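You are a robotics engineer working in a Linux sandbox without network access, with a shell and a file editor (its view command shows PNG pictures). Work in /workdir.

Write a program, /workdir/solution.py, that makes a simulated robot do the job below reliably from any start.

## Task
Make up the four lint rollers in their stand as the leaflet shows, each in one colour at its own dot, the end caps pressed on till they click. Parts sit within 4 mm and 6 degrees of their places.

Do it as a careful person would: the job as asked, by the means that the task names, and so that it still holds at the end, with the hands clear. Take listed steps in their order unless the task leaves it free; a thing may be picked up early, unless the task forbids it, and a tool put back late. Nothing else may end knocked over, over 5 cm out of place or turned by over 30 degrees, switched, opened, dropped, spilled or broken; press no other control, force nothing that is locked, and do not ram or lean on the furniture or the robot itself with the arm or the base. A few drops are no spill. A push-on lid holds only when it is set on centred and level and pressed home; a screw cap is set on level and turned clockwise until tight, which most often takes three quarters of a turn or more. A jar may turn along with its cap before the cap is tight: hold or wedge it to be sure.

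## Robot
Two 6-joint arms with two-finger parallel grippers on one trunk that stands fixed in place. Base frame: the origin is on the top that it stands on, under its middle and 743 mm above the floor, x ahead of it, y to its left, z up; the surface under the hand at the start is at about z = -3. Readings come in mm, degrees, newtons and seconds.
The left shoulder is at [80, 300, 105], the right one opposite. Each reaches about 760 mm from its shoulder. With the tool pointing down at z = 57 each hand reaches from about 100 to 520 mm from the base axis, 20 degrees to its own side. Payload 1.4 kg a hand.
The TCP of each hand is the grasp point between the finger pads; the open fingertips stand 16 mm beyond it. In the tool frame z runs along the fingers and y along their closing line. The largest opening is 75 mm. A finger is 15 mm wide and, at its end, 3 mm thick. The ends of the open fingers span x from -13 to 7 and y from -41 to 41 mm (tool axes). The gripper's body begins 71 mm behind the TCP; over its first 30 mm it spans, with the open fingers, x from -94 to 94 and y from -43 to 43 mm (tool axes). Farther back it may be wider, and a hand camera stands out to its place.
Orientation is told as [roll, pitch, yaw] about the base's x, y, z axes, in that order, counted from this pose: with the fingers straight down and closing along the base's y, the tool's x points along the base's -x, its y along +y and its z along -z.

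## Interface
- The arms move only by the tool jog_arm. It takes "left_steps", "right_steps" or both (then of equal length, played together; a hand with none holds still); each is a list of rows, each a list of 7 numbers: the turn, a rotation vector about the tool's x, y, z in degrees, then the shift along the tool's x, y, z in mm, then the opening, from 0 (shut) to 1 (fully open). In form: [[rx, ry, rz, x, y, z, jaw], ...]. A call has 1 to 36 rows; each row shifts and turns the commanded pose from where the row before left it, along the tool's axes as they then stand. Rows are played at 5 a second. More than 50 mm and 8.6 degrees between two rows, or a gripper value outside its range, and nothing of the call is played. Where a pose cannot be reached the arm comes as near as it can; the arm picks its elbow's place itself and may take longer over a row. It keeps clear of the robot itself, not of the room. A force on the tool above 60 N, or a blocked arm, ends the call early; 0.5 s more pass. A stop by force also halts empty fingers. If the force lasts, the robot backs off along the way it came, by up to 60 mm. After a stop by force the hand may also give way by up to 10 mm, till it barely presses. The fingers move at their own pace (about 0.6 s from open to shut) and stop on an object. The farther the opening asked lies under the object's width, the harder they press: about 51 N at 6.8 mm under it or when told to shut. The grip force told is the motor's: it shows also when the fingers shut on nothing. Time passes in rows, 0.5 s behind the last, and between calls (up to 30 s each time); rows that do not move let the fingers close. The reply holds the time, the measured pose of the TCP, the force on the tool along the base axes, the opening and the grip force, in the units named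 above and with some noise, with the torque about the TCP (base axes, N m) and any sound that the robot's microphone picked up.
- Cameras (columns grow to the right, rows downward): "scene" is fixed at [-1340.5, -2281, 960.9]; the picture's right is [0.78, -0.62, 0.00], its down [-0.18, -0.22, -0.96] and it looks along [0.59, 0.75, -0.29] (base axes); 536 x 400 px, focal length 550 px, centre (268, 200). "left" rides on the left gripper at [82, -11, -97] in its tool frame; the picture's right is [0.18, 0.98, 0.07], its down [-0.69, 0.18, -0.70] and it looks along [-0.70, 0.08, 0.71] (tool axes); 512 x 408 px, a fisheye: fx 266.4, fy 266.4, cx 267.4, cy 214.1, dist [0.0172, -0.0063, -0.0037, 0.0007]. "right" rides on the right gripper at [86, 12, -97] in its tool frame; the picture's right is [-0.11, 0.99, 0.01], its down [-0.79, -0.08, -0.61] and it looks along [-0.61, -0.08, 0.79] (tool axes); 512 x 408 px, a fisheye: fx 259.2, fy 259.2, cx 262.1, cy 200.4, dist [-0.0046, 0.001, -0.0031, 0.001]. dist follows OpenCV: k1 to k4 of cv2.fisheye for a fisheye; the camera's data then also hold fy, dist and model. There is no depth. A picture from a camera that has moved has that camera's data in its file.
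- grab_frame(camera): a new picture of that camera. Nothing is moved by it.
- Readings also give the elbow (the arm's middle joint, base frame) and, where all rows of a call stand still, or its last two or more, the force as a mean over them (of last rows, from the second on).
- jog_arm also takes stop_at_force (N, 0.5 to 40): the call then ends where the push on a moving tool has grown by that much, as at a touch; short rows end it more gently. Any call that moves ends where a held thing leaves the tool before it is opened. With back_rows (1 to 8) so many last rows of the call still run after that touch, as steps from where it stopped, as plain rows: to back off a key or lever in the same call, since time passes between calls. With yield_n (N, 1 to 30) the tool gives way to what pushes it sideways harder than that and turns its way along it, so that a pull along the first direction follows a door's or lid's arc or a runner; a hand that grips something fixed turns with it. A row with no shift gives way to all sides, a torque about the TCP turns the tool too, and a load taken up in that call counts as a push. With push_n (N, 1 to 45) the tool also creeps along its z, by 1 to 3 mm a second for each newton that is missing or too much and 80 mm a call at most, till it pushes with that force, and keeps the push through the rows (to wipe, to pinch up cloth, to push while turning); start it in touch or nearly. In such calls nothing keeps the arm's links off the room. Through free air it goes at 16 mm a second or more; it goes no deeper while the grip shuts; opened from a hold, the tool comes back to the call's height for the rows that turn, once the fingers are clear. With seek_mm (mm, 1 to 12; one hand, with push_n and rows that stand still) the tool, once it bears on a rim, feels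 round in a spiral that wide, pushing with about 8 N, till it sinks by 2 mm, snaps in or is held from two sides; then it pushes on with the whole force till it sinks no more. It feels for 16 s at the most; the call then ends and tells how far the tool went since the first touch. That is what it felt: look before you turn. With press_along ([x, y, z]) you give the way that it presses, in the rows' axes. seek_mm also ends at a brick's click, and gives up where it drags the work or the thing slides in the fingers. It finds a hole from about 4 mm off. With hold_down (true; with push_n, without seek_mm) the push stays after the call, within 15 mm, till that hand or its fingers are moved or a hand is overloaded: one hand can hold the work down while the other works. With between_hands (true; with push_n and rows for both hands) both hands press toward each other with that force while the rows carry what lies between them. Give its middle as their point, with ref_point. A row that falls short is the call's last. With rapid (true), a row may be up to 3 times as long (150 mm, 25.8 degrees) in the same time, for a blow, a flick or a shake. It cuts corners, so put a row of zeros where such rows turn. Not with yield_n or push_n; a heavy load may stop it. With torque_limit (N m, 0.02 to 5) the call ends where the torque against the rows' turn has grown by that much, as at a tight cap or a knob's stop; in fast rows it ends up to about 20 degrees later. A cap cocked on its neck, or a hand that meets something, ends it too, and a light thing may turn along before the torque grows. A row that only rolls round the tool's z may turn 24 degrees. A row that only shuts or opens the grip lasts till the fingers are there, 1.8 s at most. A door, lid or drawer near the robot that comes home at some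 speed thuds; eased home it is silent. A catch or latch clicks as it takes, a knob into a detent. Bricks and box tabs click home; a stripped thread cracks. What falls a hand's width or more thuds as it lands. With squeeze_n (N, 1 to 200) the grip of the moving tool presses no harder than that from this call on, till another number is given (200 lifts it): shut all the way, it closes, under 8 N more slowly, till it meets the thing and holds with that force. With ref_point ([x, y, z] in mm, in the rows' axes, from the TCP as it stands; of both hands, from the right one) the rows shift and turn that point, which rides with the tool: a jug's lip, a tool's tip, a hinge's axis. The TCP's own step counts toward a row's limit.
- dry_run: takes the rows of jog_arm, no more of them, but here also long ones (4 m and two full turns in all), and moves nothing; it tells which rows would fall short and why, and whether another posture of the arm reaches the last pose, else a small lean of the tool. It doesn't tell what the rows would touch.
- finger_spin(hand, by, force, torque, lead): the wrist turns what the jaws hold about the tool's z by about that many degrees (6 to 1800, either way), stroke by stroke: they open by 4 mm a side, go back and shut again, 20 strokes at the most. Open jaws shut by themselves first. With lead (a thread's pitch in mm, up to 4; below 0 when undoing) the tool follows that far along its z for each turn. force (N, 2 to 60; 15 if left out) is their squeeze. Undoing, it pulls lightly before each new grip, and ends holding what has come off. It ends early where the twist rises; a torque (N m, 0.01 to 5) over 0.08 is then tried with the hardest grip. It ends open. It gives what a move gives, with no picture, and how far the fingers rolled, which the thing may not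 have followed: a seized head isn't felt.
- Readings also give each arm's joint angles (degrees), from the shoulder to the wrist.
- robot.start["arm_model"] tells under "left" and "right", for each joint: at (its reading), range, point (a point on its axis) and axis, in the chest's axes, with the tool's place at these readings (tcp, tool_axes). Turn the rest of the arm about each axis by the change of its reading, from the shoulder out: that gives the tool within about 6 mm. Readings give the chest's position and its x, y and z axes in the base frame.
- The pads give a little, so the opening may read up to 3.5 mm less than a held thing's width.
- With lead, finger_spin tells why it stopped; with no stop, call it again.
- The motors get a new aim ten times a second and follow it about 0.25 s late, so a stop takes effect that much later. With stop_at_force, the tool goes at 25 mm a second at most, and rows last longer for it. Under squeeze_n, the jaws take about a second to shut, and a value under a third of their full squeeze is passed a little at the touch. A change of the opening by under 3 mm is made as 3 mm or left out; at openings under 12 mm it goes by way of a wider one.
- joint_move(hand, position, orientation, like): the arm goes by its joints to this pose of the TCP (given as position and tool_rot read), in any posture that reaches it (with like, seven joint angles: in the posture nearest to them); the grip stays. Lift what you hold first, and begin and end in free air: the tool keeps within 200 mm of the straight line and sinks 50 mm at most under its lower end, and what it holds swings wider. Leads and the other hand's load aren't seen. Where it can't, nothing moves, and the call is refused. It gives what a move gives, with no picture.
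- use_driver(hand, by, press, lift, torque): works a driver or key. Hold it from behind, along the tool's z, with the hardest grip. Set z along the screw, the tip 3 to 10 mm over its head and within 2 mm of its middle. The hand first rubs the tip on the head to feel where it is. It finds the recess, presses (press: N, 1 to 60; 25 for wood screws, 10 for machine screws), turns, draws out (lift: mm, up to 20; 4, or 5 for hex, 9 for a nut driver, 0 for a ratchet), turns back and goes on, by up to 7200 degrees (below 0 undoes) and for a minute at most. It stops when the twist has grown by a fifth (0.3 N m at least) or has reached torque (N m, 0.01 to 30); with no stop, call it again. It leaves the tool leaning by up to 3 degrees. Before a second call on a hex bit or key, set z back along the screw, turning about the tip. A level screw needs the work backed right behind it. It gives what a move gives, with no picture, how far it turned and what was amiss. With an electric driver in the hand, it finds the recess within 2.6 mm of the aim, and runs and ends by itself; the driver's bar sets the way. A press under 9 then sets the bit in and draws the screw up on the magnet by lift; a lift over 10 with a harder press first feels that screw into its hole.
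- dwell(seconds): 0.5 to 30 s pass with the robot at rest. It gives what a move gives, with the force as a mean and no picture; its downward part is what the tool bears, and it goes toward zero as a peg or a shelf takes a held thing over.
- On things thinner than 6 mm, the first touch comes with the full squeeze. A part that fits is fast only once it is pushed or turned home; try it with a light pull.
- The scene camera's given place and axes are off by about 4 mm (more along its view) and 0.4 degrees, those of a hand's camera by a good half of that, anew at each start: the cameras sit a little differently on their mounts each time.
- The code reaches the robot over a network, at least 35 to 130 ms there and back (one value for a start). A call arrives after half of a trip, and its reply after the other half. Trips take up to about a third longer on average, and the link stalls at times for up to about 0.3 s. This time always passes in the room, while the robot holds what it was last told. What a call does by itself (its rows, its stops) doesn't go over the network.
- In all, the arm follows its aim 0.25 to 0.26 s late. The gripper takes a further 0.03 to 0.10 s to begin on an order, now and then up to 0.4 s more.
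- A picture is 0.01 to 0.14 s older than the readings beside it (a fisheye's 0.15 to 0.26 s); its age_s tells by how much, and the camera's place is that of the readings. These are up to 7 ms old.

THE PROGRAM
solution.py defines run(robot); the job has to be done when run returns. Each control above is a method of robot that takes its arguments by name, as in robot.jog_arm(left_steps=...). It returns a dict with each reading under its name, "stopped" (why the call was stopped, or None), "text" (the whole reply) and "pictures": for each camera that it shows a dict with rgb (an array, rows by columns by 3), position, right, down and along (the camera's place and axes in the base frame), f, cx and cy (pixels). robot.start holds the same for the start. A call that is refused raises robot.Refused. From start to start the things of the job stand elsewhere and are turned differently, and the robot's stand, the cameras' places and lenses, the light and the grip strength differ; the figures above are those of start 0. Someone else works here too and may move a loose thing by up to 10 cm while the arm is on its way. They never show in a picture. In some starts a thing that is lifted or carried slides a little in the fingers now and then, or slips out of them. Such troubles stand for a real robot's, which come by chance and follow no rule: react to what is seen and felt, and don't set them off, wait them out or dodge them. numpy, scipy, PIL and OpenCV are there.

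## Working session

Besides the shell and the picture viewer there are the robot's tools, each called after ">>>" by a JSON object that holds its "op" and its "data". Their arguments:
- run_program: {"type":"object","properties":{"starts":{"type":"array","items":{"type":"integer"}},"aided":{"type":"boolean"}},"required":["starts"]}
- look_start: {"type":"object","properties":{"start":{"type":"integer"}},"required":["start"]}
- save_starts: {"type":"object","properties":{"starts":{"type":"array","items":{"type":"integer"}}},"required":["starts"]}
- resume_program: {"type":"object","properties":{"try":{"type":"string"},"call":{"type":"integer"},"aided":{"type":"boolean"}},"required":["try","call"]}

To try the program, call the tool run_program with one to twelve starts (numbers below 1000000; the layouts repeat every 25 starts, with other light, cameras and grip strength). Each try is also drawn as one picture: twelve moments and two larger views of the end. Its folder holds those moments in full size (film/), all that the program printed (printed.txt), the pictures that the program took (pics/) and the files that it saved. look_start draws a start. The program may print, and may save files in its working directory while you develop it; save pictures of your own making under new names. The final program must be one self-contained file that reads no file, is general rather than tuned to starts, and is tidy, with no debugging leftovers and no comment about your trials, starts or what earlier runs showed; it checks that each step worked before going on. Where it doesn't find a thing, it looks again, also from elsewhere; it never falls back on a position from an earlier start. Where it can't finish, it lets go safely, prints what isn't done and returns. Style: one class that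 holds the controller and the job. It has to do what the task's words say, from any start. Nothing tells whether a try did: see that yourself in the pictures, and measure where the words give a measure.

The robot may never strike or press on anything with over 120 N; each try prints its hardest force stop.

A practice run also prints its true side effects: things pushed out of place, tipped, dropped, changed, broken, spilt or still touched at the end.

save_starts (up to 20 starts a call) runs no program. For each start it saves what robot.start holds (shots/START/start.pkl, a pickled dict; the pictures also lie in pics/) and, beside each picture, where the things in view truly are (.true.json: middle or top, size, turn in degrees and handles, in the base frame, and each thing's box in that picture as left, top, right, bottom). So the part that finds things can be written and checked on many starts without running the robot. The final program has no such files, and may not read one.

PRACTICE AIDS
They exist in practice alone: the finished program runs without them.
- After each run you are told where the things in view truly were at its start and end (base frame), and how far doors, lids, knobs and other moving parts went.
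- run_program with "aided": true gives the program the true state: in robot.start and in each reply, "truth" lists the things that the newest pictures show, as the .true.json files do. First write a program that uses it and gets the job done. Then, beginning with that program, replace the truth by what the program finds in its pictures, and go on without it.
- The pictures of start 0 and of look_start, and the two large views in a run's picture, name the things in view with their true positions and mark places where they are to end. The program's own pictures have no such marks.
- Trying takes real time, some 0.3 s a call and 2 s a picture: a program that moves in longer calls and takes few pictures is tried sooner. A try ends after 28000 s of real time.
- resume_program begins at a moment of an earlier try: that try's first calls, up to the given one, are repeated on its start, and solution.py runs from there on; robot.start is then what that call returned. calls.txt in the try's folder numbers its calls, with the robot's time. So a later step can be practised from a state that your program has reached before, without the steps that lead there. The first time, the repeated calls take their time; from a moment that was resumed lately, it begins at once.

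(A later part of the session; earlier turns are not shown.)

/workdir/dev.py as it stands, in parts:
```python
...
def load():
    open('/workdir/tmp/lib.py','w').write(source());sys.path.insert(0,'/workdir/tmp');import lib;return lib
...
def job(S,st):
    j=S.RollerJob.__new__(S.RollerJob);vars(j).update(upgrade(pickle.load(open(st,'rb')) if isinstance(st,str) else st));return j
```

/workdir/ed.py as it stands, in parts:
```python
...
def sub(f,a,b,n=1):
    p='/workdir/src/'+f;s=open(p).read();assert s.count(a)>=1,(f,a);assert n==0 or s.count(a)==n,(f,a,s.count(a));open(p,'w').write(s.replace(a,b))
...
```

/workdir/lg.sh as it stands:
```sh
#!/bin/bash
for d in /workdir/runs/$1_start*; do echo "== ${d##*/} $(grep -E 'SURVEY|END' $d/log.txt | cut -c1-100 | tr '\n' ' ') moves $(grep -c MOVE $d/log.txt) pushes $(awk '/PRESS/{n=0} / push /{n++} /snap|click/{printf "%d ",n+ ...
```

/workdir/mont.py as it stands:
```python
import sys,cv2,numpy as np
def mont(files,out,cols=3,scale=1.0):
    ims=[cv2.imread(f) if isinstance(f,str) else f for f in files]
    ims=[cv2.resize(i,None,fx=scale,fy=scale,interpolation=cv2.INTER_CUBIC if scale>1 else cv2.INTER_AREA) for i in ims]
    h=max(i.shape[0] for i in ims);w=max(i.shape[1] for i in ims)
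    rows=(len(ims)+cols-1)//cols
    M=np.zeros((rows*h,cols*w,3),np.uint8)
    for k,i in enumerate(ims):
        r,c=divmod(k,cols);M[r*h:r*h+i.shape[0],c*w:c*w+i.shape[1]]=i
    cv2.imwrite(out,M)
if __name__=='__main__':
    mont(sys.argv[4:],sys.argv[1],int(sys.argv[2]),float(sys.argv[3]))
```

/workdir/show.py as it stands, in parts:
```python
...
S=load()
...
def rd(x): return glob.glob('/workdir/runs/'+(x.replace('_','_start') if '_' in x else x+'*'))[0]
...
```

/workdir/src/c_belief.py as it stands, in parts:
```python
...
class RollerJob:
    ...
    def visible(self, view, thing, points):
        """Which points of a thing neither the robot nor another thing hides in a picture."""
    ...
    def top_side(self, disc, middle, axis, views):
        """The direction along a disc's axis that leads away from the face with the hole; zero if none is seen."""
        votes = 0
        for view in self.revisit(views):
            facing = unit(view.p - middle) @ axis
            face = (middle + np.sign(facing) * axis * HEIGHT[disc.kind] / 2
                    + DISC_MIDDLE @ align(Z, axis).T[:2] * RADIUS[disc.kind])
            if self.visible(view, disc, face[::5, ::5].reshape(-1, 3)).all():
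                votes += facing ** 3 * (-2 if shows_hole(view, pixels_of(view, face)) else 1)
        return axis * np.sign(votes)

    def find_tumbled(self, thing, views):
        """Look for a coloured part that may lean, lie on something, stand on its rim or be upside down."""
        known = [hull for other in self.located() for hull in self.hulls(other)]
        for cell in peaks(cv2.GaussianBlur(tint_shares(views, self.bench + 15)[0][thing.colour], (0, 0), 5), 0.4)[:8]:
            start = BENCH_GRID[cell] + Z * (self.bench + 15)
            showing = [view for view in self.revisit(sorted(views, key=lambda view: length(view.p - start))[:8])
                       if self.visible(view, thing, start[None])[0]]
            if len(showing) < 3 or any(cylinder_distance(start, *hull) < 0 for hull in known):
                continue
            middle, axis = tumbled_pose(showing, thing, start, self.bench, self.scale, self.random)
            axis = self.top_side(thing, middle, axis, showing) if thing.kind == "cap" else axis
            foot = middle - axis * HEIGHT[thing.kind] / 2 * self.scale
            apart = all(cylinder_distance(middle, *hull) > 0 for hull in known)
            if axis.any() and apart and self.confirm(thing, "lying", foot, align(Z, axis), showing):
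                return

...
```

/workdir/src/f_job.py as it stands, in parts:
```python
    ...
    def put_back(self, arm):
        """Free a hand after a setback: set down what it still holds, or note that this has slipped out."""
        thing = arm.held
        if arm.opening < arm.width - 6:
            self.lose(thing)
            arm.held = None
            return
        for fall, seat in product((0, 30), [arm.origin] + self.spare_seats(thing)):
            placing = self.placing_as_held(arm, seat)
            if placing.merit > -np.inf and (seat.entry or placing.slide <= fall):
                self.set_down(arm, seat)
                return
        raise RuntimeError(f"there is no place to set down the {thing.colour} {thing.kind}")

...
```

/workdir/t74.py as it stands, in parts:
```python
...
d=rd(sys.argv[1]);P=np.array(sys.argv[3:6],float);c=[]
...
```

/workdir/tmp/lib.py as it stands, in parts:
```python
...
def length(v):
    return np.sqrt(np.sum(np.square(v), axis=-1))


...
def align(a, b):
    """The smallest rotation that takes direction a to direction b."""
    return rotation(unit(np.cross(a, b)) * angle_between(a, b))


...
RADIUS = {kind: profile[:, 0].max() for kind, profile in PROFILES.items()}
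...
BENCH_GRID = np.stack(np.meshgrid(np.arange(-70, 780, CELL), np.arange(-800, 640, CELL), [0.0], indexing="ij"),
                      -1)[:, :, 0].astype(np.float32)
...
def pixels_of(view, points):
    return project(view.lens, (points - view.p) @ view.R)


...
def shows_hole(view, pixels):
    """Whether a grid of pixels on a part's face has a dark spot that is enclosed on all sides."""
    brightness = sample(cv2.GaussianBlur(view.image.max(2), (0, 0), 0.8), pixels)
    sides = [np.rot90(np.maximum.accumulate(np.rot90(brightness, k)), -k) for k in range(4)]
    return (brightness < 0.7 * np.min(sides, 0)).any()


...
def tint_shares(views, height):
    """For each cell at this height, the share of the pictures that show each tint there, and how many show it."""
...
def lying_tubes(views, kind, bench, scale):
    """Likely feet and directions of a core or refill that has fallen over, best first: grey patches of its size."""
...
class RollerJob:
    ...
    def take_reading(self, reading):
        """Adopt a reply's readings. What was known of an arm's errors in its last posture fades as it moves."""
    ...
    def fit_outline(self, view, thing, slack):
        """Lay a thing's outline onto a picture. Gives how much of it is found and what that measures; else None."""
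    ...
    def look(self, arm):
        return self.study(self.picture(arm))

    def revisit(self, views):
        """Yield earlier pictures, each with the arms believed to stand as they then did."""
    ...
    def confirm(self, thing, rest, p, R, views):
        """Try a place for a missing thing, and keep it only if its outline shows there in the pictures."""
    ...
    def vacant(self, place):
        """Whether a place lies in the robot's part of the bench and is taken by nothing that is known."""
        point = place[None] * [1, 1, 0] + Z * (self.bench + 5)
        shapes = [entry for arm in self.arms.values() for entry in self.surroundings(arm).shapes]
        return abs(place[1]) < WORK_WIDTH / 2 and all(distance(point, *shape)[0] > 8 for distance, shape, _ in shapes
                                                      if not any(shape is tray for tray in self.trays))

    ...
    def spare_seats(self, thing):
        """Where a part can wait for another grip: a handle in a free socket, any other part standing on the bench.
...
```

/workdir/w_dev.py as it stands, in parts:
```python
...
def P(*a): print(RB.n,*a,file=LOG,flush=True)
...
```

View /workdir/tmp/a.png

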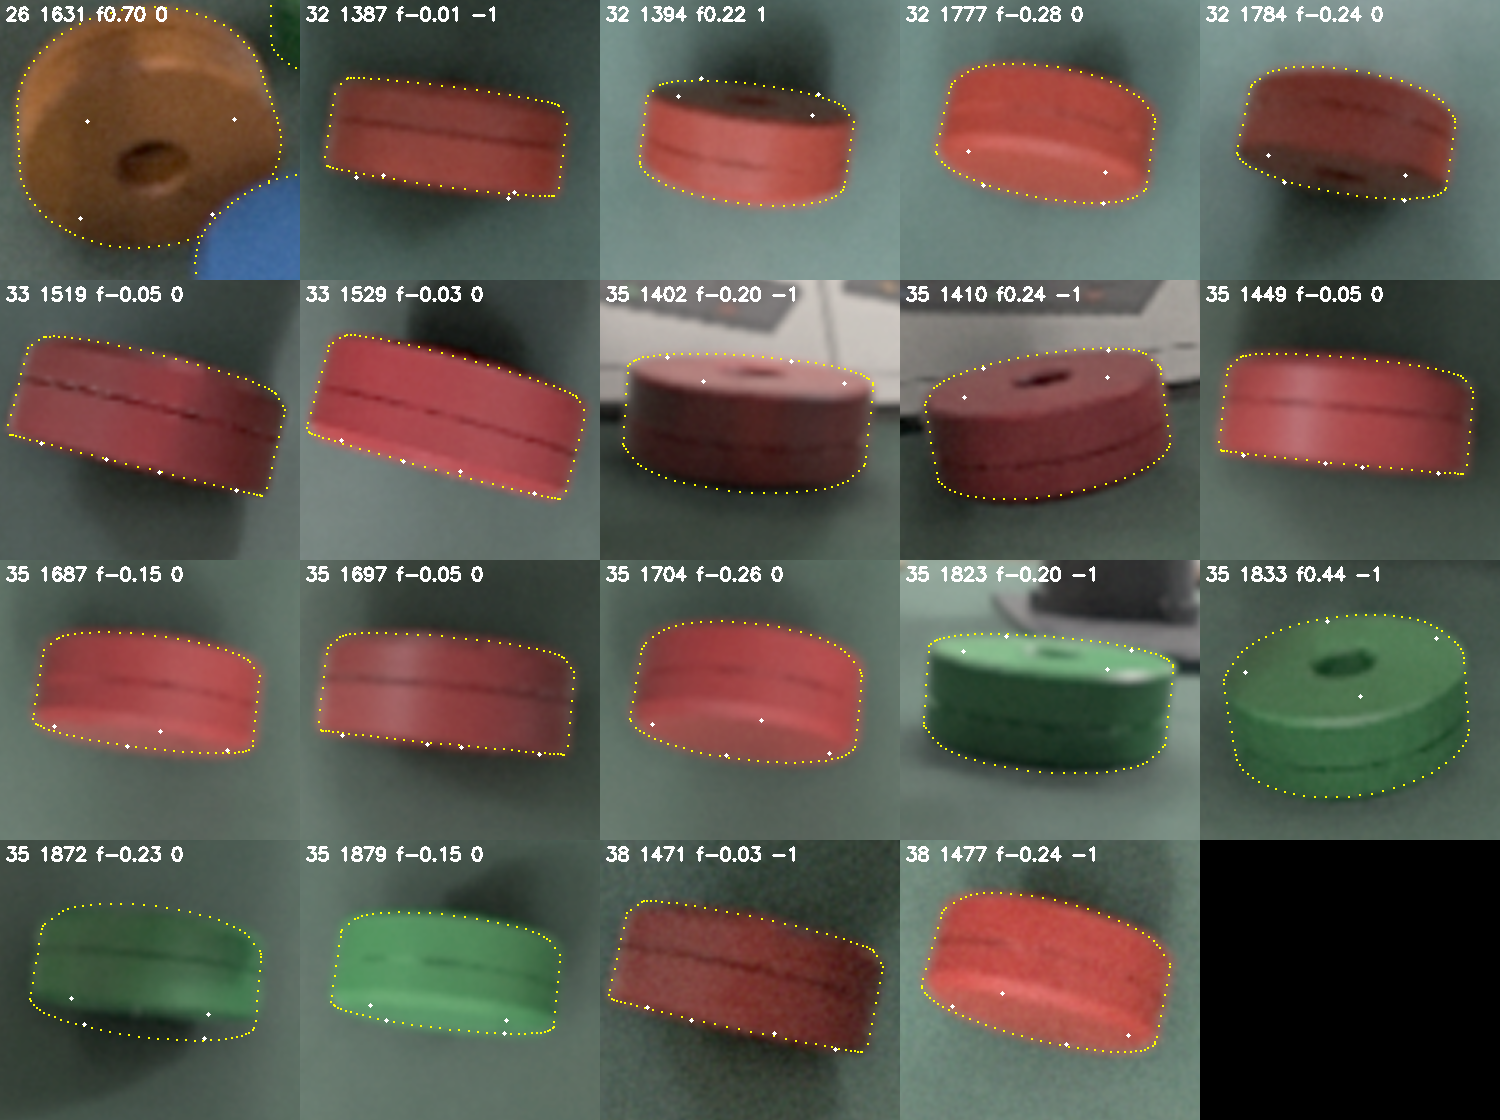

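```bash
cd /workdir && cat > e1.py <<'EOF'
from ed import *
sub('c_belief.py','''            if self.visible(view, disc, face[::5, ::5].reshape(-1, 3)).all():
                votes += facing ** 3 * (-2 if shows_hole(view, pixels_of(view, face)) else 1)
''','''            hole = shows_hole(view, pixels_of(view, face))
            if abs(facing) > (0.2 if hole else 0.38) and self.visible(view, disc, face[::5, ::5].reshape(-1, 3)).all():
                votes += facing ** 3 * (-2 if hole else 1)
''')
sub('c_belief.py','''            axis = self.top_side(thing, middle, axis, showing) if thing.kind == "cap" else axis
''','''            if thing.kind == "cap" and self.top_side(thing, middle, axis, showing) @ axis < 0:
                axis = -axis
''')
sub('c_belief.py','if axis.any() and apart and','if apart and')
sub('f_job.py','''        for fall, seat in product((0, 30), [arm.origin] + self.spare_seats(thing)):
''','''        seats = [arm.origin] + self.spare_seats(thing)
        seats.sort(key=lambda seat: seat.rest == "lying" and thing.kind != "handle")
        for fall, seat in product((0, 30), seats):
''')
EOF
python e1.py; python build.py w_dev.py; cat src/d_motion.py; cat t74.py t78.py
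```

```text
    # ------------------------------------------------------------------------------------------ keeping clear

    def hulls(self, thing):
        """Cylinders (start, end, radius) that cover a thing."""
        p, R = self.pose(thing)
        if thing.kind == "stand":
            pieces = [(socket_place(i), socket_place(i) + Z * HEIGHT["socket"], RADIUS["socket"]) for i in range(4)]
        elif thing.kind == "handle":
            pieces = [(0 * Z, Z * GRIP_LENGTH, RADIUS["handle"]), (Z * GRIP_LENGTH, Z * HEIGHT["handle"], ROD_RADIUS)]
        else:
            pieces = [(0 * Z, Z * HEIGHT[thing.kind], RADIUS[thing.kind])]
        return [(p + R @ start * self.scale, p + R @ end * self.scale, radius * self.scale)
                for start, end, radius in pieces]

    def middle(self, thing):
        return np.mean([hull[:2] for hull in self.hulls(thing)], (0, 1))

    def tool_balls(self, arm):
        """Balls that cover an arm's gripper and what it holds, in the tool frame."""
        p, R = self.pose(arm)
        balls = []
        for start, end, radius in self.hulls(arm.held) if arm.held else []:
            rim = turn(2, np.linspace(0, 360, int(radius / 2.5), endpoint=False)) @ X @ self.pose(arm.held)[1].T
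            for middle in np.linspace(start, end, 2 + int(length(end - start) / 18)):
                balls += [[*(middle + spoke * (radius - 3) - p) @ R, 4] for spoke in rim]
        return np.vstack([*balls, gripper_balls(max(arm.opening, arm.jaw), arm.mount[0])])

    def surroundings(self, arm, near=(), other_postures=None):
        """What an arm has to keep clear of. At work its fingers may come up to the things that are named as near."""
        other = self.arms[OTHER[arm.hand]]
        postures = self.posture(other)[None] if other_postures is None else np.reshape(other_postures, (-1, 6))
        centres, radii = arm_balls(other, postures, self.tool_balls(other))
        shapes = [(cylinder_distance, piece, False) for piece in MAST]
        shapes += [(box_distance, box, False) for box in self.boxes] + [(box_distance, box, True) for box in self.trays]
        shapes += [(box_distance, (foot, np.eye(3), FOOT_HALF), True) for foot in FOOT.values()]
        shapes.append((cylinder_distance, (FOOT[other.hand], SHOULDER[other.hand] + Z * 50, 65), False))
        for thing in self.things:
            if thing.rest not in (None, "held"):
                shapes += [(cylinder_distance, hull, thing.slot in near) for hull in self.hulls(thing)]
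        if self.stand.rest:
            shapes.append((box_distance, (*self.pose(self.stand), STAND_HALF * [1, 1, 2] * self.scale), False))
        return Record(shapes=shapes, centres=centres.reshape(-1, 3), radii=np.tile(radii, len(postures)) + 8)

    def clearance(self, arm, q, tool_balls, around, at_work=False):
        """The least distance, for each posture, between an arm and its surroundings, itself included."""
        centres, radii = arm_balls(arm, q, tool_balls)
        base, _, _, hand = LINK_ENDS
        own = body_gap(arm.hand, centres, radii)
        if (own < 40).any():
            as_read = arm_balls(AS_READ[arm.hand], q[own < 40] - self.joint_errors(arm, q[own.argmin()]), tool_balls)
            own[own < 40] = np.minimum(own[own < 40] + 4, body_gap(arm.hand, *as_read))
        wrist = np.sum((centres[:, hand - 1] - SHOULDER[arm.hand]) * turn(2, q[:, 0])[..., 0], 1) - 50
        centres, radii = centres[:, base:], radii[base:]
        fingers = at_work * 999.0 * (np.arange(len(radii)) >= len(radii) - 2 * len(FINGER_BALLS))
        gaps = (centres[..., 2] - radii - self.bench) * (1 if at_work else 0.4) + radii + fingers
        if len(around.radii):
            gaps = np.minimum(gaps, ball_gaps(centres, around.centres[None], around.radii))
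        middles = centres.mean(0)
        spread = length(centres - middles).max(0) + radii + 40
        for distance, shape, near in around.shapes:
            close = distance(middles, *shape) < spread
            if close.any():
                gaps[:, close] = np.minimum(gaps[:, close], distance(centres[:, close], *shape) + near * fingers[close])
        return np.min([(gaps - radii).min(1), own, wrist], 0)

    def link_up(self, arm, ends, gaps_along):
        """Any postures that lead from one end to the other through free air, found by two random trees; else None."""
        def grow(tree, target):
            branch = min(tree, key=lambda branch: length((branch[-1] - target) * JOINT_REACH))
            line, spare = gaps_along(branch[-1], target, 20 if count < 120 else 10)
            blocked = np.flatnonzero(spare[0] < 0)
            tree.append(branch + [line[int(blocked[0] * 0.7)] if len(blocked) else target])
            return not len(blocked)

        trees, count = ([[ends[0]]], [[ends[1]]]), 0
        if grow(trees[0], ends[1]):
            return list(ends)
        for count in range(450):
            spread = self.random.uniform(20, 200 + count) / JOINT_REACH
            target = self.random.normal(ends[0] + (ends[1] - ends[0]) * self.random.beta(0.5, 0.5), spread)
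            grow(trees[count % 2], np.clip(target, *joint_limits(arm)))
            if grow(trees[1 - count % 2], trees[count % 2][-1][-1]):
                return trees[0][-1] + trees[1][-1][-2::-1]
        return None

    def route(self, arm, goal):
        """Postures that lead an arm to the goal by a short way that gives all things a wide berth; else None."""
        balls, around = self.tool_balls(arm), self.surroundings(arm)
        ends = np.array([self.posture(arm), goal])
        tight = self.clearance(arm, ends, balls, around) - 2

        def gaps_along(a, b, margin):
            """Postures on a leg, and by how much their clearance exceeds what is needed and what is wished for."""
            line = np.linspace(a, b, 2 + int(length((b - a) * JOINT_REACH) / 10))
            ways = length((line[:, None] - ends) * JOINT_REACH)
            levels = [np.minimum(most, (tight + rise * ways).min(1)) for most, rise in ((margin, 0.15), (BERTH, 0.25))]
            return line, self.clearance(arm, line, balls, around) - np.array(levels)

        def cost(a, b):
            needed, wished = gaps_along(a, b, 10)[1]
            return 15 + np.sum(1 - np.minimum(wished / 4, 0) ** 3 + 1e4 * (needed < 0))

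        path = self.link_up(arm, ends, gaps_along)
        costs = [cost(*leg) for leg in pairwise(path or [])]
        for count in range(160):
            if sum(costs) < length((goal - ends[0]) * JOINT_REACH) / 10 + 25 + count:
                break
            i, j = np.sort(self.random.choice(len(path), 2, replace=False))
            k, spread = self.random.integers(i, j), self.random.uniform(0, 60) / JOINT_REACH
            via = self.random.normal(path[k] + (path[k + 1] - path[k]) * self.random.beta(0.5, 0.5), spread)
            detour = [path[i], np.clip(via, *joint_limits(arm)), path[j]][::2 if j > i + 1 and count % 4 == 0 else 1]
            new = [cost(*leg) for leg in pairwise(detour)]
            if sum(new) < sum(costs[i:j]):
                path[i:j + 1], costs[i:j] = detour, new
        return path

    # ------------------------------------------------------------------------------------------ moving

    def posture(self, arm):
        """The joint angles that an arm is believed to have truly."""
        return arm.q + self.joint_errors(arm, arm.q)

    def anchor(self, arm):
        """Command an arm to where it is, so that its commanded pose is known."""
        arm.aim, arm.command = self.read_pose(arm.hand), arm.q
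        try:
            self.take_reading(self.robot.joint_move(hand=arm.hand, position=self.reading[arm.hand + "_position"],
                                                    orientation=self.reading[arm.hand + "_tool_rot"]))
        except self.robot.Refused:
            arm.lag_covariance[:, 3, 3] += 0.5

    def play(self, arm, commands, **options):
        """Send joint commands to an arm, as rows of steps of its tool that are rounded as the robot rounds them."""
        waiting, rows = list(np.clip(commands, *JOINT_STOPS)), []
        while waiting:
            (p, R), chain = arm.aim, arm_chain(AS_READ[arm.hand], waiting[0])
            swing, shift = rotation_vector(R.T @ chain.R).round(2), ((chain.p - p) @ R).round(1)
            if length(swing) > 8.4 or length(shift) > 48:
                waiting.insert(0, (arm.command + waiting[0]) / 2)
            else:
                rows.append(np.r_[swing, shift, arm.jaw / FULL_OPENING].tolist())
                arm.aim, arm.command = (p + R @ shift, R @ rotation(swing)), waiting.pop(0)
        for first in range(0, len(rows), 36):
            self.take_reading(self.robot.jog_arm(**{arm.hand + "_steps": rows[first:first + 36]}, **options))
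            self.clicked |= any(sound in self.reading["text"] for sound in ("click", "snap"))
            if self.reading["stopped"]:
                reason = self.reading["stopped"]
                self.anchor(arm)
                self.anchor(self.arms[OTHER[arm.hand]])
                raise RuntimeError(reason)
        if arm.held and arm.opening < arm.width - 6:
            raise RuntimeError(f"the {arm.held.colour} {arm.held.kind} has slipped out of the fingers")
        if "out of reach" in self.reading["text"]:
            self.anchor(arm)

    def drive(self, arm, path, free=True):
        """Follow true postures, with the commands ahead by the joints' lag, which is learnt in free air."""
        start, at, way, commands = arm.q, arm.q, np.zeros(6), []
        for posture in path:
            goal = posture - self.joint_errors(arm, posture)
            turned = (np.abs(goal - at) > 0.08) & (np.sign(goal - at) != way)
            start, way = np.where(turned, at, start), np.where(turned, np.sign(goal - at), way)
            at = np.where(way * (goal - at) > 0, goal, at)
            chain = arm_chain(arm, at)
            torques = gravity_torques(chain)
            causes = np.column_stack([way, way * np.abs(torques), torques, np.ones(6)])
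            payload = WEIGHT[arm.held.kind] if arm.held else 0
            commands.append(at + np.sum(arm.lag * causes, 1) + deflection(chain, chain.p, Z * payload))
        self.play(arm, commands + commands[-1:])
        if free:
            spread = np.einsum("jab,jb->ja", arm.lag_covariance, causes)
            telling = (np.abs(at - start) > 0.4) & (np.abs(at - arm.q) < 1.2) & (arm.command == commands[-1])
            gain = spread * (telling / (np.sum(spread * causes, 1) + 0.2 ** 2))[:, None]
            arm.lag += gain * (at - arm.q)[:, None]
            arm.lag_covariance += (0.04 * LAG_SPREAD[:, None]) ** 2 * np.eye(4) - gain[:, :, None] * spread[:, None]

    def withdraw(self, arm):
        """Raise an arm clear of the work, on its own side."""
        swing = 15 * SIDE[arm.hand]
        p = SHOULDER[arm.hand] + turn(2, swing) @ [270, 0, 215]
        self.travel(arm, joint_angles(arm, p, tool_axes(swing, 42)), precedence=False)

    def travel(self, arm, goal, precedence=True):
        """Take an arm to a posture through free air; if it has precedence, the other arm makes way where it must."""
        if joint_room(arm, goal) < -6:
            raise RuntimeError(f"a pose is out of the {arm.hand} arm's reach")
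        path = self.route(arm, goal)
        if path is None and precedence:
            self.withdraw(self.arms[OTHER[arm.hand]])
            path = self.route(arm, goal)
        if path is None:
            raise RuntimeError(f"the {arm.hand} arm finds no free way")
        arm.watched = None
        for a, b in zip(path, path[1:]):
            chain = arm_chain(arm, np.linspace(a, b, 9))
            swing = length(rotation_vector(chain.R[1:] @ chain.R[:-1].transpose(0, 2, 1)))
            rows = 8 * max(length(np.diff(chain.p, axis=0)).max() / 42, swing.max() / 8, np.abs(b - a).max() / 80)
            self.drive(arm, a + (b - a) * eased(rows)[:, None])
            p, R = self.pose(arm)
            if length(p - chain.p[-1]) > 18 or length(rotation_vector(R @ chain.R[-1].T)) > 4.5:
                self.anchor(arm)
                self.drive(arm, self.posture(arm) + (a - self.posture(arm)) * eased(rows)[:, None], free=False)
                self.stand.missed = 2
                raise RuntimeError(f"the {arm.hand} arm was held up on its way")

    def glide(self, arm, p, R, step=10.0, free=True):
        """Move the tool to a pose along a straight line."""
        here, axes = self.pose(arm)
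        swing = rotation_vector(R @ axes.T)
        shares = eased(max(length(p - here), 3 * length(swing)) / step)[:, None]
        path = joint_angles(arm, here + (p - here) * shares, rotation(swing * shares) @ axes)
        if joint_room(arm, path).min() < -6:
            raise RuntimeError(f"a pose is out of the {arm.hand} arm's reach")
        self.drive(arm, path, free)

    def settle(self, arm, p, R, tolerance, point=np.zeros(3)):
        """Bring the tool to a pose in free air and nudge it till a point of it is within the tolerance; else False."""
        for count in range(7):
            self.glide(arm, p, R)
            here, axes = self.pose(arm)
            miss = length((here - p + (axes - R) @ point) * [1, 1, 0.7])
            if miss < tolerance * (1 + count / 6):
                break
        return miss < tolerance + 3

    def set_jaws(self, arm, opening, squeeze=200):
        arm.jaw = min(opening, FULL_OPENING)
        self.play(arm, [arm.command] * 2, squeeze_n=squeeze)

    # ------------------------------------------------------------------------------------------ looking around

    def viewpoint(self, arm, target, distance, elevation, across, other_postures=None, depth=0):
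        """Put a camera where it sees a point, and this deep below it, well and from the side of a direction."""
        headings, tilts, ranges, glances = (grid.ravel() for grid in np.meshgrid(
            np.arange(-180, 180, 15) + self.random.uniform(0, 15), np.arange(0, 70, 10),
            distance * np.array([0.8, 1.0, 1.3, 1.7, 2.2]), range(len(GLANCES))))
        R = tool_axes(headings, tilts)
        sight = np.einsum("nij,nj->ni", R, GLANCES[glances])
        eyes = target - sight * ranges[:, None]
        q = joint_angles(arm, eyes - R @ arm.mount[0], R)
        cost = (np.abs(np.log(ranges / distance)) + np.abs(np.degrees(np.arcsin(-sight[:, 2])) - elevation) / 50
                + np.array([0, 0.14, 0.14, 0.5])[glances] + length((q - arm.q) * JOINT_REACH) / 1500
                + 1.5 * (sight @ unit(across)) ** 2)
        able = (joint_room(arm, q) > 4) & (np.minimum(eyes, eyes - R @ arm.mount[0])[:, 2] > self.bench + 150)
        order = np.flatnonzero(able)[np.argsort(cost[able])][:400]
        around = self.surroundings(arm, other_postures=other_postures)
        berth = 24 if self.stand.rest and not self.stand.missed else 38
        for first in range(0, len(order), 40):
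            batch = order[first:first + 40]
            good = self.clearance(arm, q[batch], gripper_balls(FULL_OPENING, arm.mount[0]), around) > berth
            lines = np.linspace(eyes[batch], target - 45 * sight[batch], 16, axis=1)
            good &= ball_gaps(lines, around.centres[None], around.radii).min(1) > -4
            lines -= np.linspace(0 * Z, depth * Z, 16)
            for shape_distance, shape, _ in around.shapes:
                good &= shape_distance(lines, *shape).min(1) > 0
            if good.any():
                arm.jaw = FULL_OPENING
                self.travel(arm, q[batch[good][0]])
                arm.watched = target
                return True
        return False

    def still_picture(self, arm):
        self.play(arm, [arm.command])
        return self.picture(arm)

    def survey(self):
        """Picture the bench from above what may stand on it, and find the parts, the tray and the leaflets."""
        self.list_parts()
        unknown = [(np.array([500, 0, 0]), np.eye(3), np.array([370, 900, 105])),
                   (np.array([500, 0, -50]), turn(1, 31), np.array([80, 900, 420]))]
        self.boxes, views = unknown, []
        for arm in self.arms.values():
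            self.anchor(arm)
            self.drive(arm, self.posture(arm) - eased(1)[:, None] * [0, 3, 3, 0, 0, 0])
        for arm in self.arms.values():
            arm.jaw = 0
            for swing, reach, height, tilt, twist in SURVEY:
                swing *= SIDE[arm.hand]
                p = SHOULDER[arm.hand] * [1, 1, 0] + turn(2, swing) @ [reach, 0, height]
                self.travel(arm, joint_angles(arm, p, tool_axes(swing + twist * SIDE[arm.hand], tilt)))
                views.append(self.still_picture(arm))
                arm.palettes.append(views[-1].palette)
        self.map_bench(views)
        self.search(views)

    def map_bench(self, views):
        """Find the parts, the bare bench, the leaflets, the handles' tray and the trays of other work."""
        self.boxes = []
        self.rough_calibration(views)
        self.locate_missing(views)
        list(self.revisit(views))
        shares = tint_shares(views, self.bench)[0]
        self.bare, self.foreign = shares["bench"], cv2.blur(shares["wood"], (41, 41))
        self.boxes = leaflet_boxes(views, self.bench, [thing.p for thing in self.located() if thing.colour == "grey"])
        for thing in self.located():
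            if thing.rest == "lying" and thing.p[2] > self.bench + 18:
                middle = thing.p + thing.R[:, 2] * HEIGHT["handle"] / 2 * self.scale - Z * 24
                self.trays.append((middle, align(X, unit(thing.R[:, 2] * [1, 1, 0])), np.array([130, 45, 18])))
                self.foreign[box_distance(BENCH_GRID, *self.trays[-1]) < 15] = 0

    def look_at(self, place, earlier=None):
        """A studied picture of a place, from another side than an earlier picture; None if no camera gets a view."""
        def remoteness(arm):
            return abs(length(place - SHOULDER[arm.hand]) - 330) + (150 if earlier and arm is earlier.arm else 0)

        across = place - earlier.p if earlier else self.random.normal(size=3) * [1, 1, 0]
        for arm in sorted(self.arms.values(), key=remoteness):
            if self.viewpoint(arm, place, 250, self.random.uniform(45, 75), across):
                return self.study(self.still_picture(arm))
        return None

    def follow_up(self, views):
        """Look for what is missing in the last pictures, and from two more sides at each thing that shows there."""
        count, leads = 5 if self.stand.rest else 30, []
        for thing in self.find_missing(views[-count:]):
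            leads.append(self.middle(thing))
            thing.rest = None
        for place in leads:
            for _ in range(2):
                views += filter(None, [self.look_at(place, views[-1])])
            self.locate_missing(views[-count:])

    def lose(self, thing):
        """Note that a thing is no longer where it was; the rollers' parts keep their places on a lost stand."""
        thing.last_place = self.middle(thing) * [1, 1, 0]
        thing.rest = thing.seat = None

    def recheck(self, thing):
        """Look again for a thing that was missed. The stand and what it carries count as lost only if plainly gone."""
        fixed, view = bool(thing.seat) or thing is self.stand, None
        thing.missed = 1 if fixed else 3
        for _ in range(4 if fixed else 1):
            view = self.look_at(self.middle(thing) + Z * 60 * (thing is self.stand), view)
            if not thing.missed:
                return
            if thing is self.stand and thing.missed == 2:
                self.loosen(thing, 6)
        if thing.missed >= 3:
            self.lose(thing)
        thing.missed = 0

    def search(self, earlier=()):
        """Find the things that have gone missing: where they were, round about there, and all over the bench."""
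        for thing in self.located():
            if thing.missed >= 2 and (self.stand.rest or not thing.seat):
                self.recheck(thing)
        places = [thing.last_place + turn(2, 137.5 * k) @ X * 60 * np.sqrt(k)
                  for k in range(7) for thing in self.missing() if thing.last_place is not None]
        views = list(earlier)
        for place in places + [np.array(spot, float) for spot in 2 * SEARCH]:
            if not self.missing():
                return
            views += filter(None, [self.look_at(place)])
            self.follow_up(views)
        if self.missing():
            raise RuntimeError("not found: " + ", ".join(f"{thing.colour} {thing.kind}" for thing in self.missing()))
"""t74.py run n0 x y z: crops of logged pictures nearest to a place"""
from show import *
d=rd(sys.argv[1]);P=np.array(sys.argv[3:6],float);c=[]
for f in sorted(glob.glob(d+'/v*.pkl')):
    n=int(f[-8:-4])
    if n<int(sys.argv[2]): continue
    st,h,pic=pickle.load(open(f,'rb'));R=np.column_stack([pic[k] for k in('right','down','along')]);u=S.project(pic,(P-pic['position'])@R)
    if 40<u[0]<470 and 30<u[1]<230: c.append((S.length(P-pic['position']),n,u,pic))
print(len(c));ims=[];W=int(os.environ.get('W',50))
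for r,n,u,pic in sorted(c,key=lambda x:x[0])[:int(os.environ.get('N',12)):int(os.environ.get('ST',2))]:
    im=cv2.resize(cv2.getRectSubPix(pic['rgb'][...,::-1].copy(),(2*W,2*W),tuple(u)),(350,350),interpolation=cv2.INTER_CUBIC)[::-1,::-1].copy();cv2.putText(im,str(n),(5,20),0,0.7,(0,0,255),2);ims.append(im)
mont(ims,os.environ.get('O','tmp/a.png'),3,1)
"""t78.py run n0 kind colour [count]: look for a thing in logged pictures, five at a time"""
from show import *
d=rd(sys.argv[1]);fs=[f for f in sorted(glob.glob(d+'/v*.pkl')) if int(f[-8:-4])>=int(sys.argv[2])][:int(sys.argv[5])]
if os.environ.get('NS'): fs=[d+'/v%04d.pkl'%int(n) for n in os.environ['NS'].split(',')]
j=job(S,pickle.load(open(fs[0],'rb'))[0]);views=[]
c=[t for t in j.things if t.kind==sys.argv[3] and t.colour==sys.argv[4]];t=min(c,key=lambda t:(bool(t.rest),-t.missed))
conf=j.confirm
def confirm(th,rest,p,R,vs):
    r=conf(th,rest,p,R,vs)
    if os.environ.get('V'):
        keep=th.rest;th.rest=rest;print('    try',rest,p.round(),R[:,2],r,[round(float(f.support),2) for v in j.revisit(vs) for f in [j.fit_outline(v,th,0)] if f and f.share>.5]);th.rest=keep
    return r
j.confirm=confirm
for f in fs:
    st,h,pic=pickle.load(open(f,'rb'));j.take_reading(st['reading']);j.arms[h].slack=st['arms'][h].slack;j.robot=S.Record(grab_frame=lambda camera:{'pictures':{camera:pic}})
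    t.rest=None
    for a in j.arms.values(): a.held=None
    views.append(j.look(j.arms[h]));t0=time.time();j.locate_missing(views[-5:])
    print(f[-8:-4],'%.1fs'%(time.time()-t0),*([t.rest,j.middle(t)-S.Z*j.bench,t.R[:,2]] if t.rest else []))
```

```bash
cd /workdir && export OMP_NUM_THREADS=1; (W=70 N=6 ST=2 O=tmp/p1.png timeout 200 python t74.py 032_29 850 702 193 17; W=70 N=6 ST=2 O=tmp/p2.png timeout 200 python t74.py 032_33 868 478 -96 20; W=70 N=6 ST=2 O=tmp/p3.png timeout 200 python t74.py 032_35 880 536 207 14; W=70 N=6 ST=2 O=tmp/p4.png timeout 200 python t74.py 032_26 975 322 331 23); python -c "
import cv2,numpy as np
im=[cv2.imread('tmp/p%d.png'%i) for i in (1,2,3,4)];print([i.shape for i in im]);cv2.imwrite('tmp/a.png',np.vstack(im))"
```

```text
96
92
96
72
[(350, 1050, 3), (350, 1050, 3), (350, 1050, 3), (350, 1050, 3)]
```

View /workdir/tmp/a.png

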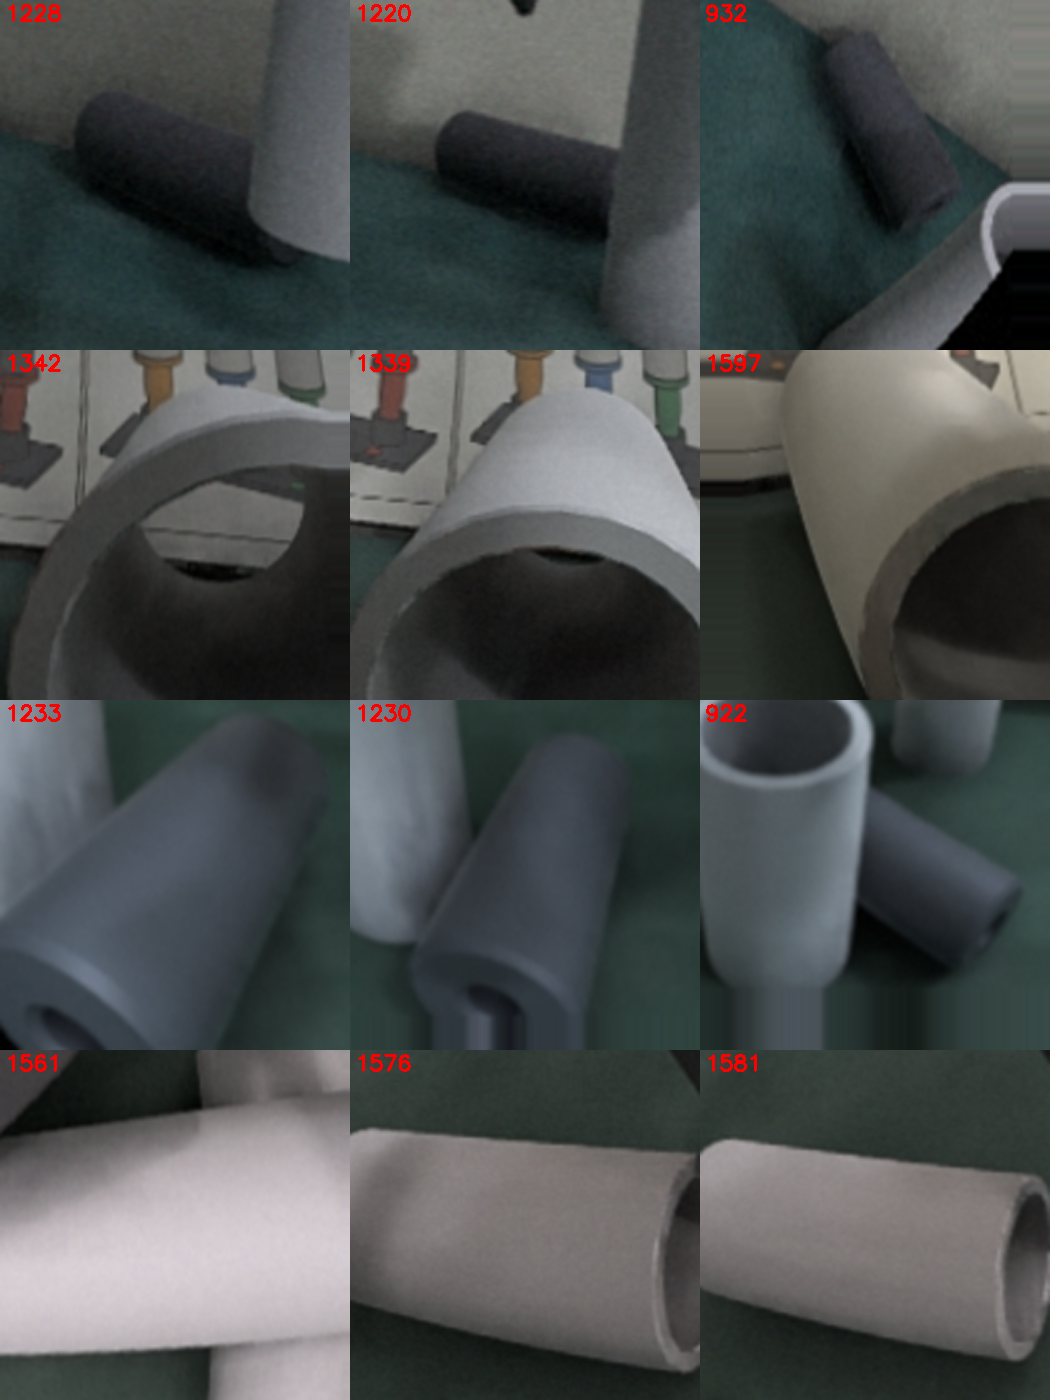

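```bash
cd /workdir && export OMP_NUM_THREADS=1; cat > t96.py <<'EOF'
"""t96.py run n0 kind count x y : lying-tube candidates near a place"""
from show import *
d=rd(sys.argv[1]);fs=[f for f in sorted(glob.glob(d+'/v*.pkl')) if int(f[-8:-4])>=int(sys.argv[2])][:int(sys.argv[4])]
j=job(S,pickle.load(open(fs[0],'rb'))[0]);views=[];P=np.array(sys.argv[5:7]+[0],float)
c=pickle.load(open(sorted(glob.glob(d+'/c*.pkl'))[0],'rb'));j.bare,j.foreign=c['bare'],c['foreign']
t=min([t for t in j.things if t.kind==sys.argv[3]],key=lambda t:(bool(t.rest),-t.missed))
for f in fs:
    st,h,pic=pickle.load(open(f,'rb'));j.take_reading(st['reading']);j.arms[h].slack=st['arms'][h].slack;j.robot=S.Record(grab_frame=lambda camera:{'pictures':{camera:pic}})
    t.rest=None
    for a in j.arms.values(): a.held=None
    views.append(j.look(j.arms[h]));vs=views[-5:];list(j.revisit(vs))
    cs=j.lying_candidates(vs,t) if hasattr(j,'lying_candidates') else S.lying_tubes(vs,t.kind,j.bench,j.scale);o=[]
    for i,(foot,axis) in enumerate(cs):
        m=foot+48*axis
        if S.length((m-P)[:2])<45:
            r=j.confirm(t,'lying',foot,S.align(S.Z,axis),vs);t.rest='lying'
            fits=[(round(float(f.support),2),round(f.share,1)) for v in j.revisit(vs) for f in [j.fit_outline(v,t,0)] if f];t.rest=None
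            o.append((i,m[:2].round(),axis[:2].round(2),'vac',j.vacant(m),r,fits))
    print(f[-8:-4],len(cs),str(o).replace('array',''))
EOF
timeout 250 python t96.py 032_33 872 refill 14 478 -96 & timeout 250 python t96.py 032_35 884 core 14 536 207 > tmp/o2; wait; cat tmp/o2;  timeout 250 python t96.py 032_29 854 core 14 702 193 & timeout 250 python t96.py 032_26 1020 refill 14 322 331 > tmp/o2; wait; cat tmp/o2; grep -E 'MOVE|SETB|DROP|FOUND' runs/032_start26/log.txt | sed "s/array//g; s/'carry_out', //g; s/t=[0-9]* real=[0-9]* //" | awk '$1>900 && $1<1240' | cut -c1-160
```

```text
0872 6 []
0878 6 []
0883 6 []
0886 6 []
0890 6 []
0895 6 []
0900 6 []
0904 6 []
0907 6 []
0910 6 []
0913 6 []
0916 6 []
0920 6 []
0923 6 []
0884 6 [(4, ([554., 210.]), ([1., 0.]), 'vac', True, False, [(0.42, 0.9)])]
0887 6 [(4, ([522., 236.]), ([-0.31,  0.95]), 'vac', False, False, [(0.37, 0.5), (0.24, 0.9)])]
0890 6 [(5, ([526., 210.]), ([1., 0.]), 'vac', True, True, [(0.77, 0.6), (0.7, 0.6), (0.52, 0.8)])]
0893 6 [(3, ([526., 210.]), ([1., 0.]), 'vac', True, True, [(0.77, 0.6), (0.7, 0.6), (0.52, 0.8), (0.62, 1.0)])]
0896 6 [(3, ([526., 210.]), ([1., 0.]), 'vac', True, True, [(0.77, 0.6), (0.61, 0.5), (0.64, 0.8), (0.62, 1.0), (0.6, 0.8)])]
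0899 6 []
0903 6 [(4, ([526., 210.]), ([1., 0.]), 'vac', True, False, [(0.51, 0.8), (0.58, 1.0), (0.61, 0.8), (0.71, 0.5)])]
0907 6 [(4, ([526., 210.]), ([1., 0.]), 'vac', True, True, [(0.65, 1.0), (0.62, 0.8), (0.73, 0.5), (0.77, 0.6)])]
0910 6 [(4, ([550., 210.]), ([1., 0.]), 'vac', True, False, [(0.51, 0.8), (0.55, 0.6), (0.45, 0.9), (0.5, 0.9)])]
0913 6 [(2, ([554., 210.]), ([0.99, 0.1 ]), 'vac', True, False, [(0.38, 0.7), (0.41, 0.9), (0.51, 0.8), (0.67, 0.6)])]
0916 6 [(2, ([554., 210.]), ([0.99, 0.1 ]), 'vac', True, False, [(0.41, 0.9), (0.46, 0.8), (0.67, 0.6), (0.53, 0.6)])]
0919 6 [(2, ([554., 208.]), ([0.98, 0.21]), 'vac', True, False, [(0.44, 1.0), (0.28, 0.9), (0.67, 0.6), (0.49, 0.6), (0.34, 0.6)])]
0922 6 []
0925 6 []
0854 6 [(4, ([690., 206.]), ([0.59, 0.81]), 'vac', True, False, [(0.64, 0.8)])]
0857 6 [(3, ([690., 206.]), ([0.59, 0.81]), 'vac', True, False, [(0.61, 0.8), (0.85, 0.4)])]
0860 6 []
0863 6 []
0866 6 []
0869 6 []
0872 6 []
0876 6 []
0879 6 []
0882 6 []
0885 6 []
0888 6 []
0891 6 []
0894 6 []
1020 6 []
1023 6 [(5, ([308., 300.]), ([0.87, 0.5 ]), 'vac', True, False, [(0.62, 0.7), (0.13, 0.3)])]
1027 6 []
1030 6 []
1033 6 []
1036 6 []
1040 6 []
1043 6 []
1046 6 []
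1050 6 []
1054 6 []
1057 6 []
1060 6 [(5, ([309., 305.]), ([0.74, 0.67]), 'vac', True, False, [(0.18, 0.4), (0.22, 0.4), (0.47, 0.5), (0.55, 0.4), (0.31, 0.3)])]
1063 6 [(4, ([311., 307.]), ([0.74, 0.67]), 'vac', True, False, [(0.24, 0.4), (0.51, 0.5), (0.65, 0.3), (0.37, 0.3), (0.52, 0.4)])]
914 SETBACK not found: grey core ['search', 'search']
914 FOUND GIVE UP gcore3
914 MOVE gcore1 right ('core', 'red') merit 3.2 lean 50 h 78 slide 0 [151. 237.  -0.] [67. -3. 13. 30. -7. -5.]
937 DROP gcore1 [268. 234. 322.]
939 SETBACK the grey core has slipped out of the fingers ['set_down', 'travel', 'drive', 'set_jaws', 'set_jaws', 'play', 'play']
960 FOUND ('gcore1', 'lying', ([286., 186.,  20.]), ([1.  , 0.06, 0.02])) ('grefill2', None)
974 FOUND ('grefill2', 'lying', ([307., 109.,  24.]), ([-0.64,  0.77, -0.01]))
974 MOVE gcore1 right ('core', 'green') merit 2.3 lean 108 h 10 slide 0 [234. 183.  18.] [ 88. -18.  33.  23.  59.  34.]
1224 SETBACK not found: grey refill, grey refill ['search', 'search']
1224 FOUND GIVE UP grefill3
1224 FOUND GIVE UP grefill0
1224 MOVE gcore2 left ('core', 'red') merit 2.4 lean 81 h 78 slide 0 [43. 42. 18.] [-78. -59.  64.   7. -39.  -9.]
```

```bash
cd /workdir && export OMP_NUM_THREADS=1; cat > t97.py <<'EOF'
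"""t97.py run n0 kind x y ... : plan map of grey and the five pictures (tints)"""
from show import *
ims=[]
for a in sys.argv[1:]:
    run,n0,kind,x,y=a.split(',')
    d=rd(run);fs=[f for f in sorted(glob.glob(d+'/v*.pkl')) if int(f[-8:-4])>=int(n0)][:5]
    j=job(S,pickle.load(open(fs[0],'rb'))[0]);views=[];P=np.array([x,y,20],float)
    t=min([t for t in j.things if t.kind==kind],key=lambda t:(bool(t.rest),-t.missed))
    for f in fs:
        st,h,pic=pickle.load(open(f,'rb'));j.take_reading(st['reading']);j.arms[h].slack=st['arms'][h].slack;j.robot=S.Record(grab_frame=lambda camera:{'pictures':{camera:pic}})
        t.rest=None
        for a in j.arms.values(): a.held=None
        v=j.look(j.arms[h]);views.append(v);u=S.pixels_of(v,P[None])[0]
        im=(255*(np.clip(v.image[...,::-1],0,255)/255)**.6).astype(np.uint8);g=(v.tints==0)&(v.room>0);im[g]=im[g]*[.7,.7,1]
        ims.append(cv2.resize(cv2.getRectSubPix(im,(180,180),tuple(u)),(270,270)))
    sh,seen=S.tint_shares(views,j.bench+S.RADIUS[kind]);g=np.where(seen>0,sh['grey']**2,.5)
    c=((P-S.BENCH_GRID[0,0])/2)[1::-1];ims.append(cv2.resize(cv2.getRectSubPix(np.dstack([g*255]*3).astype(np.uint8),(135,135),tuple(c)),(270,270)))
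mont(ims,'tmp/a.png',6,1)
EOF
timeout 250 python t97.py 032_33,872,refill,478,-96 032_35,884,core,536,207 032_29,854,core,702,193 032_26,1020,refill,322,331
```

```text
(no output)
```

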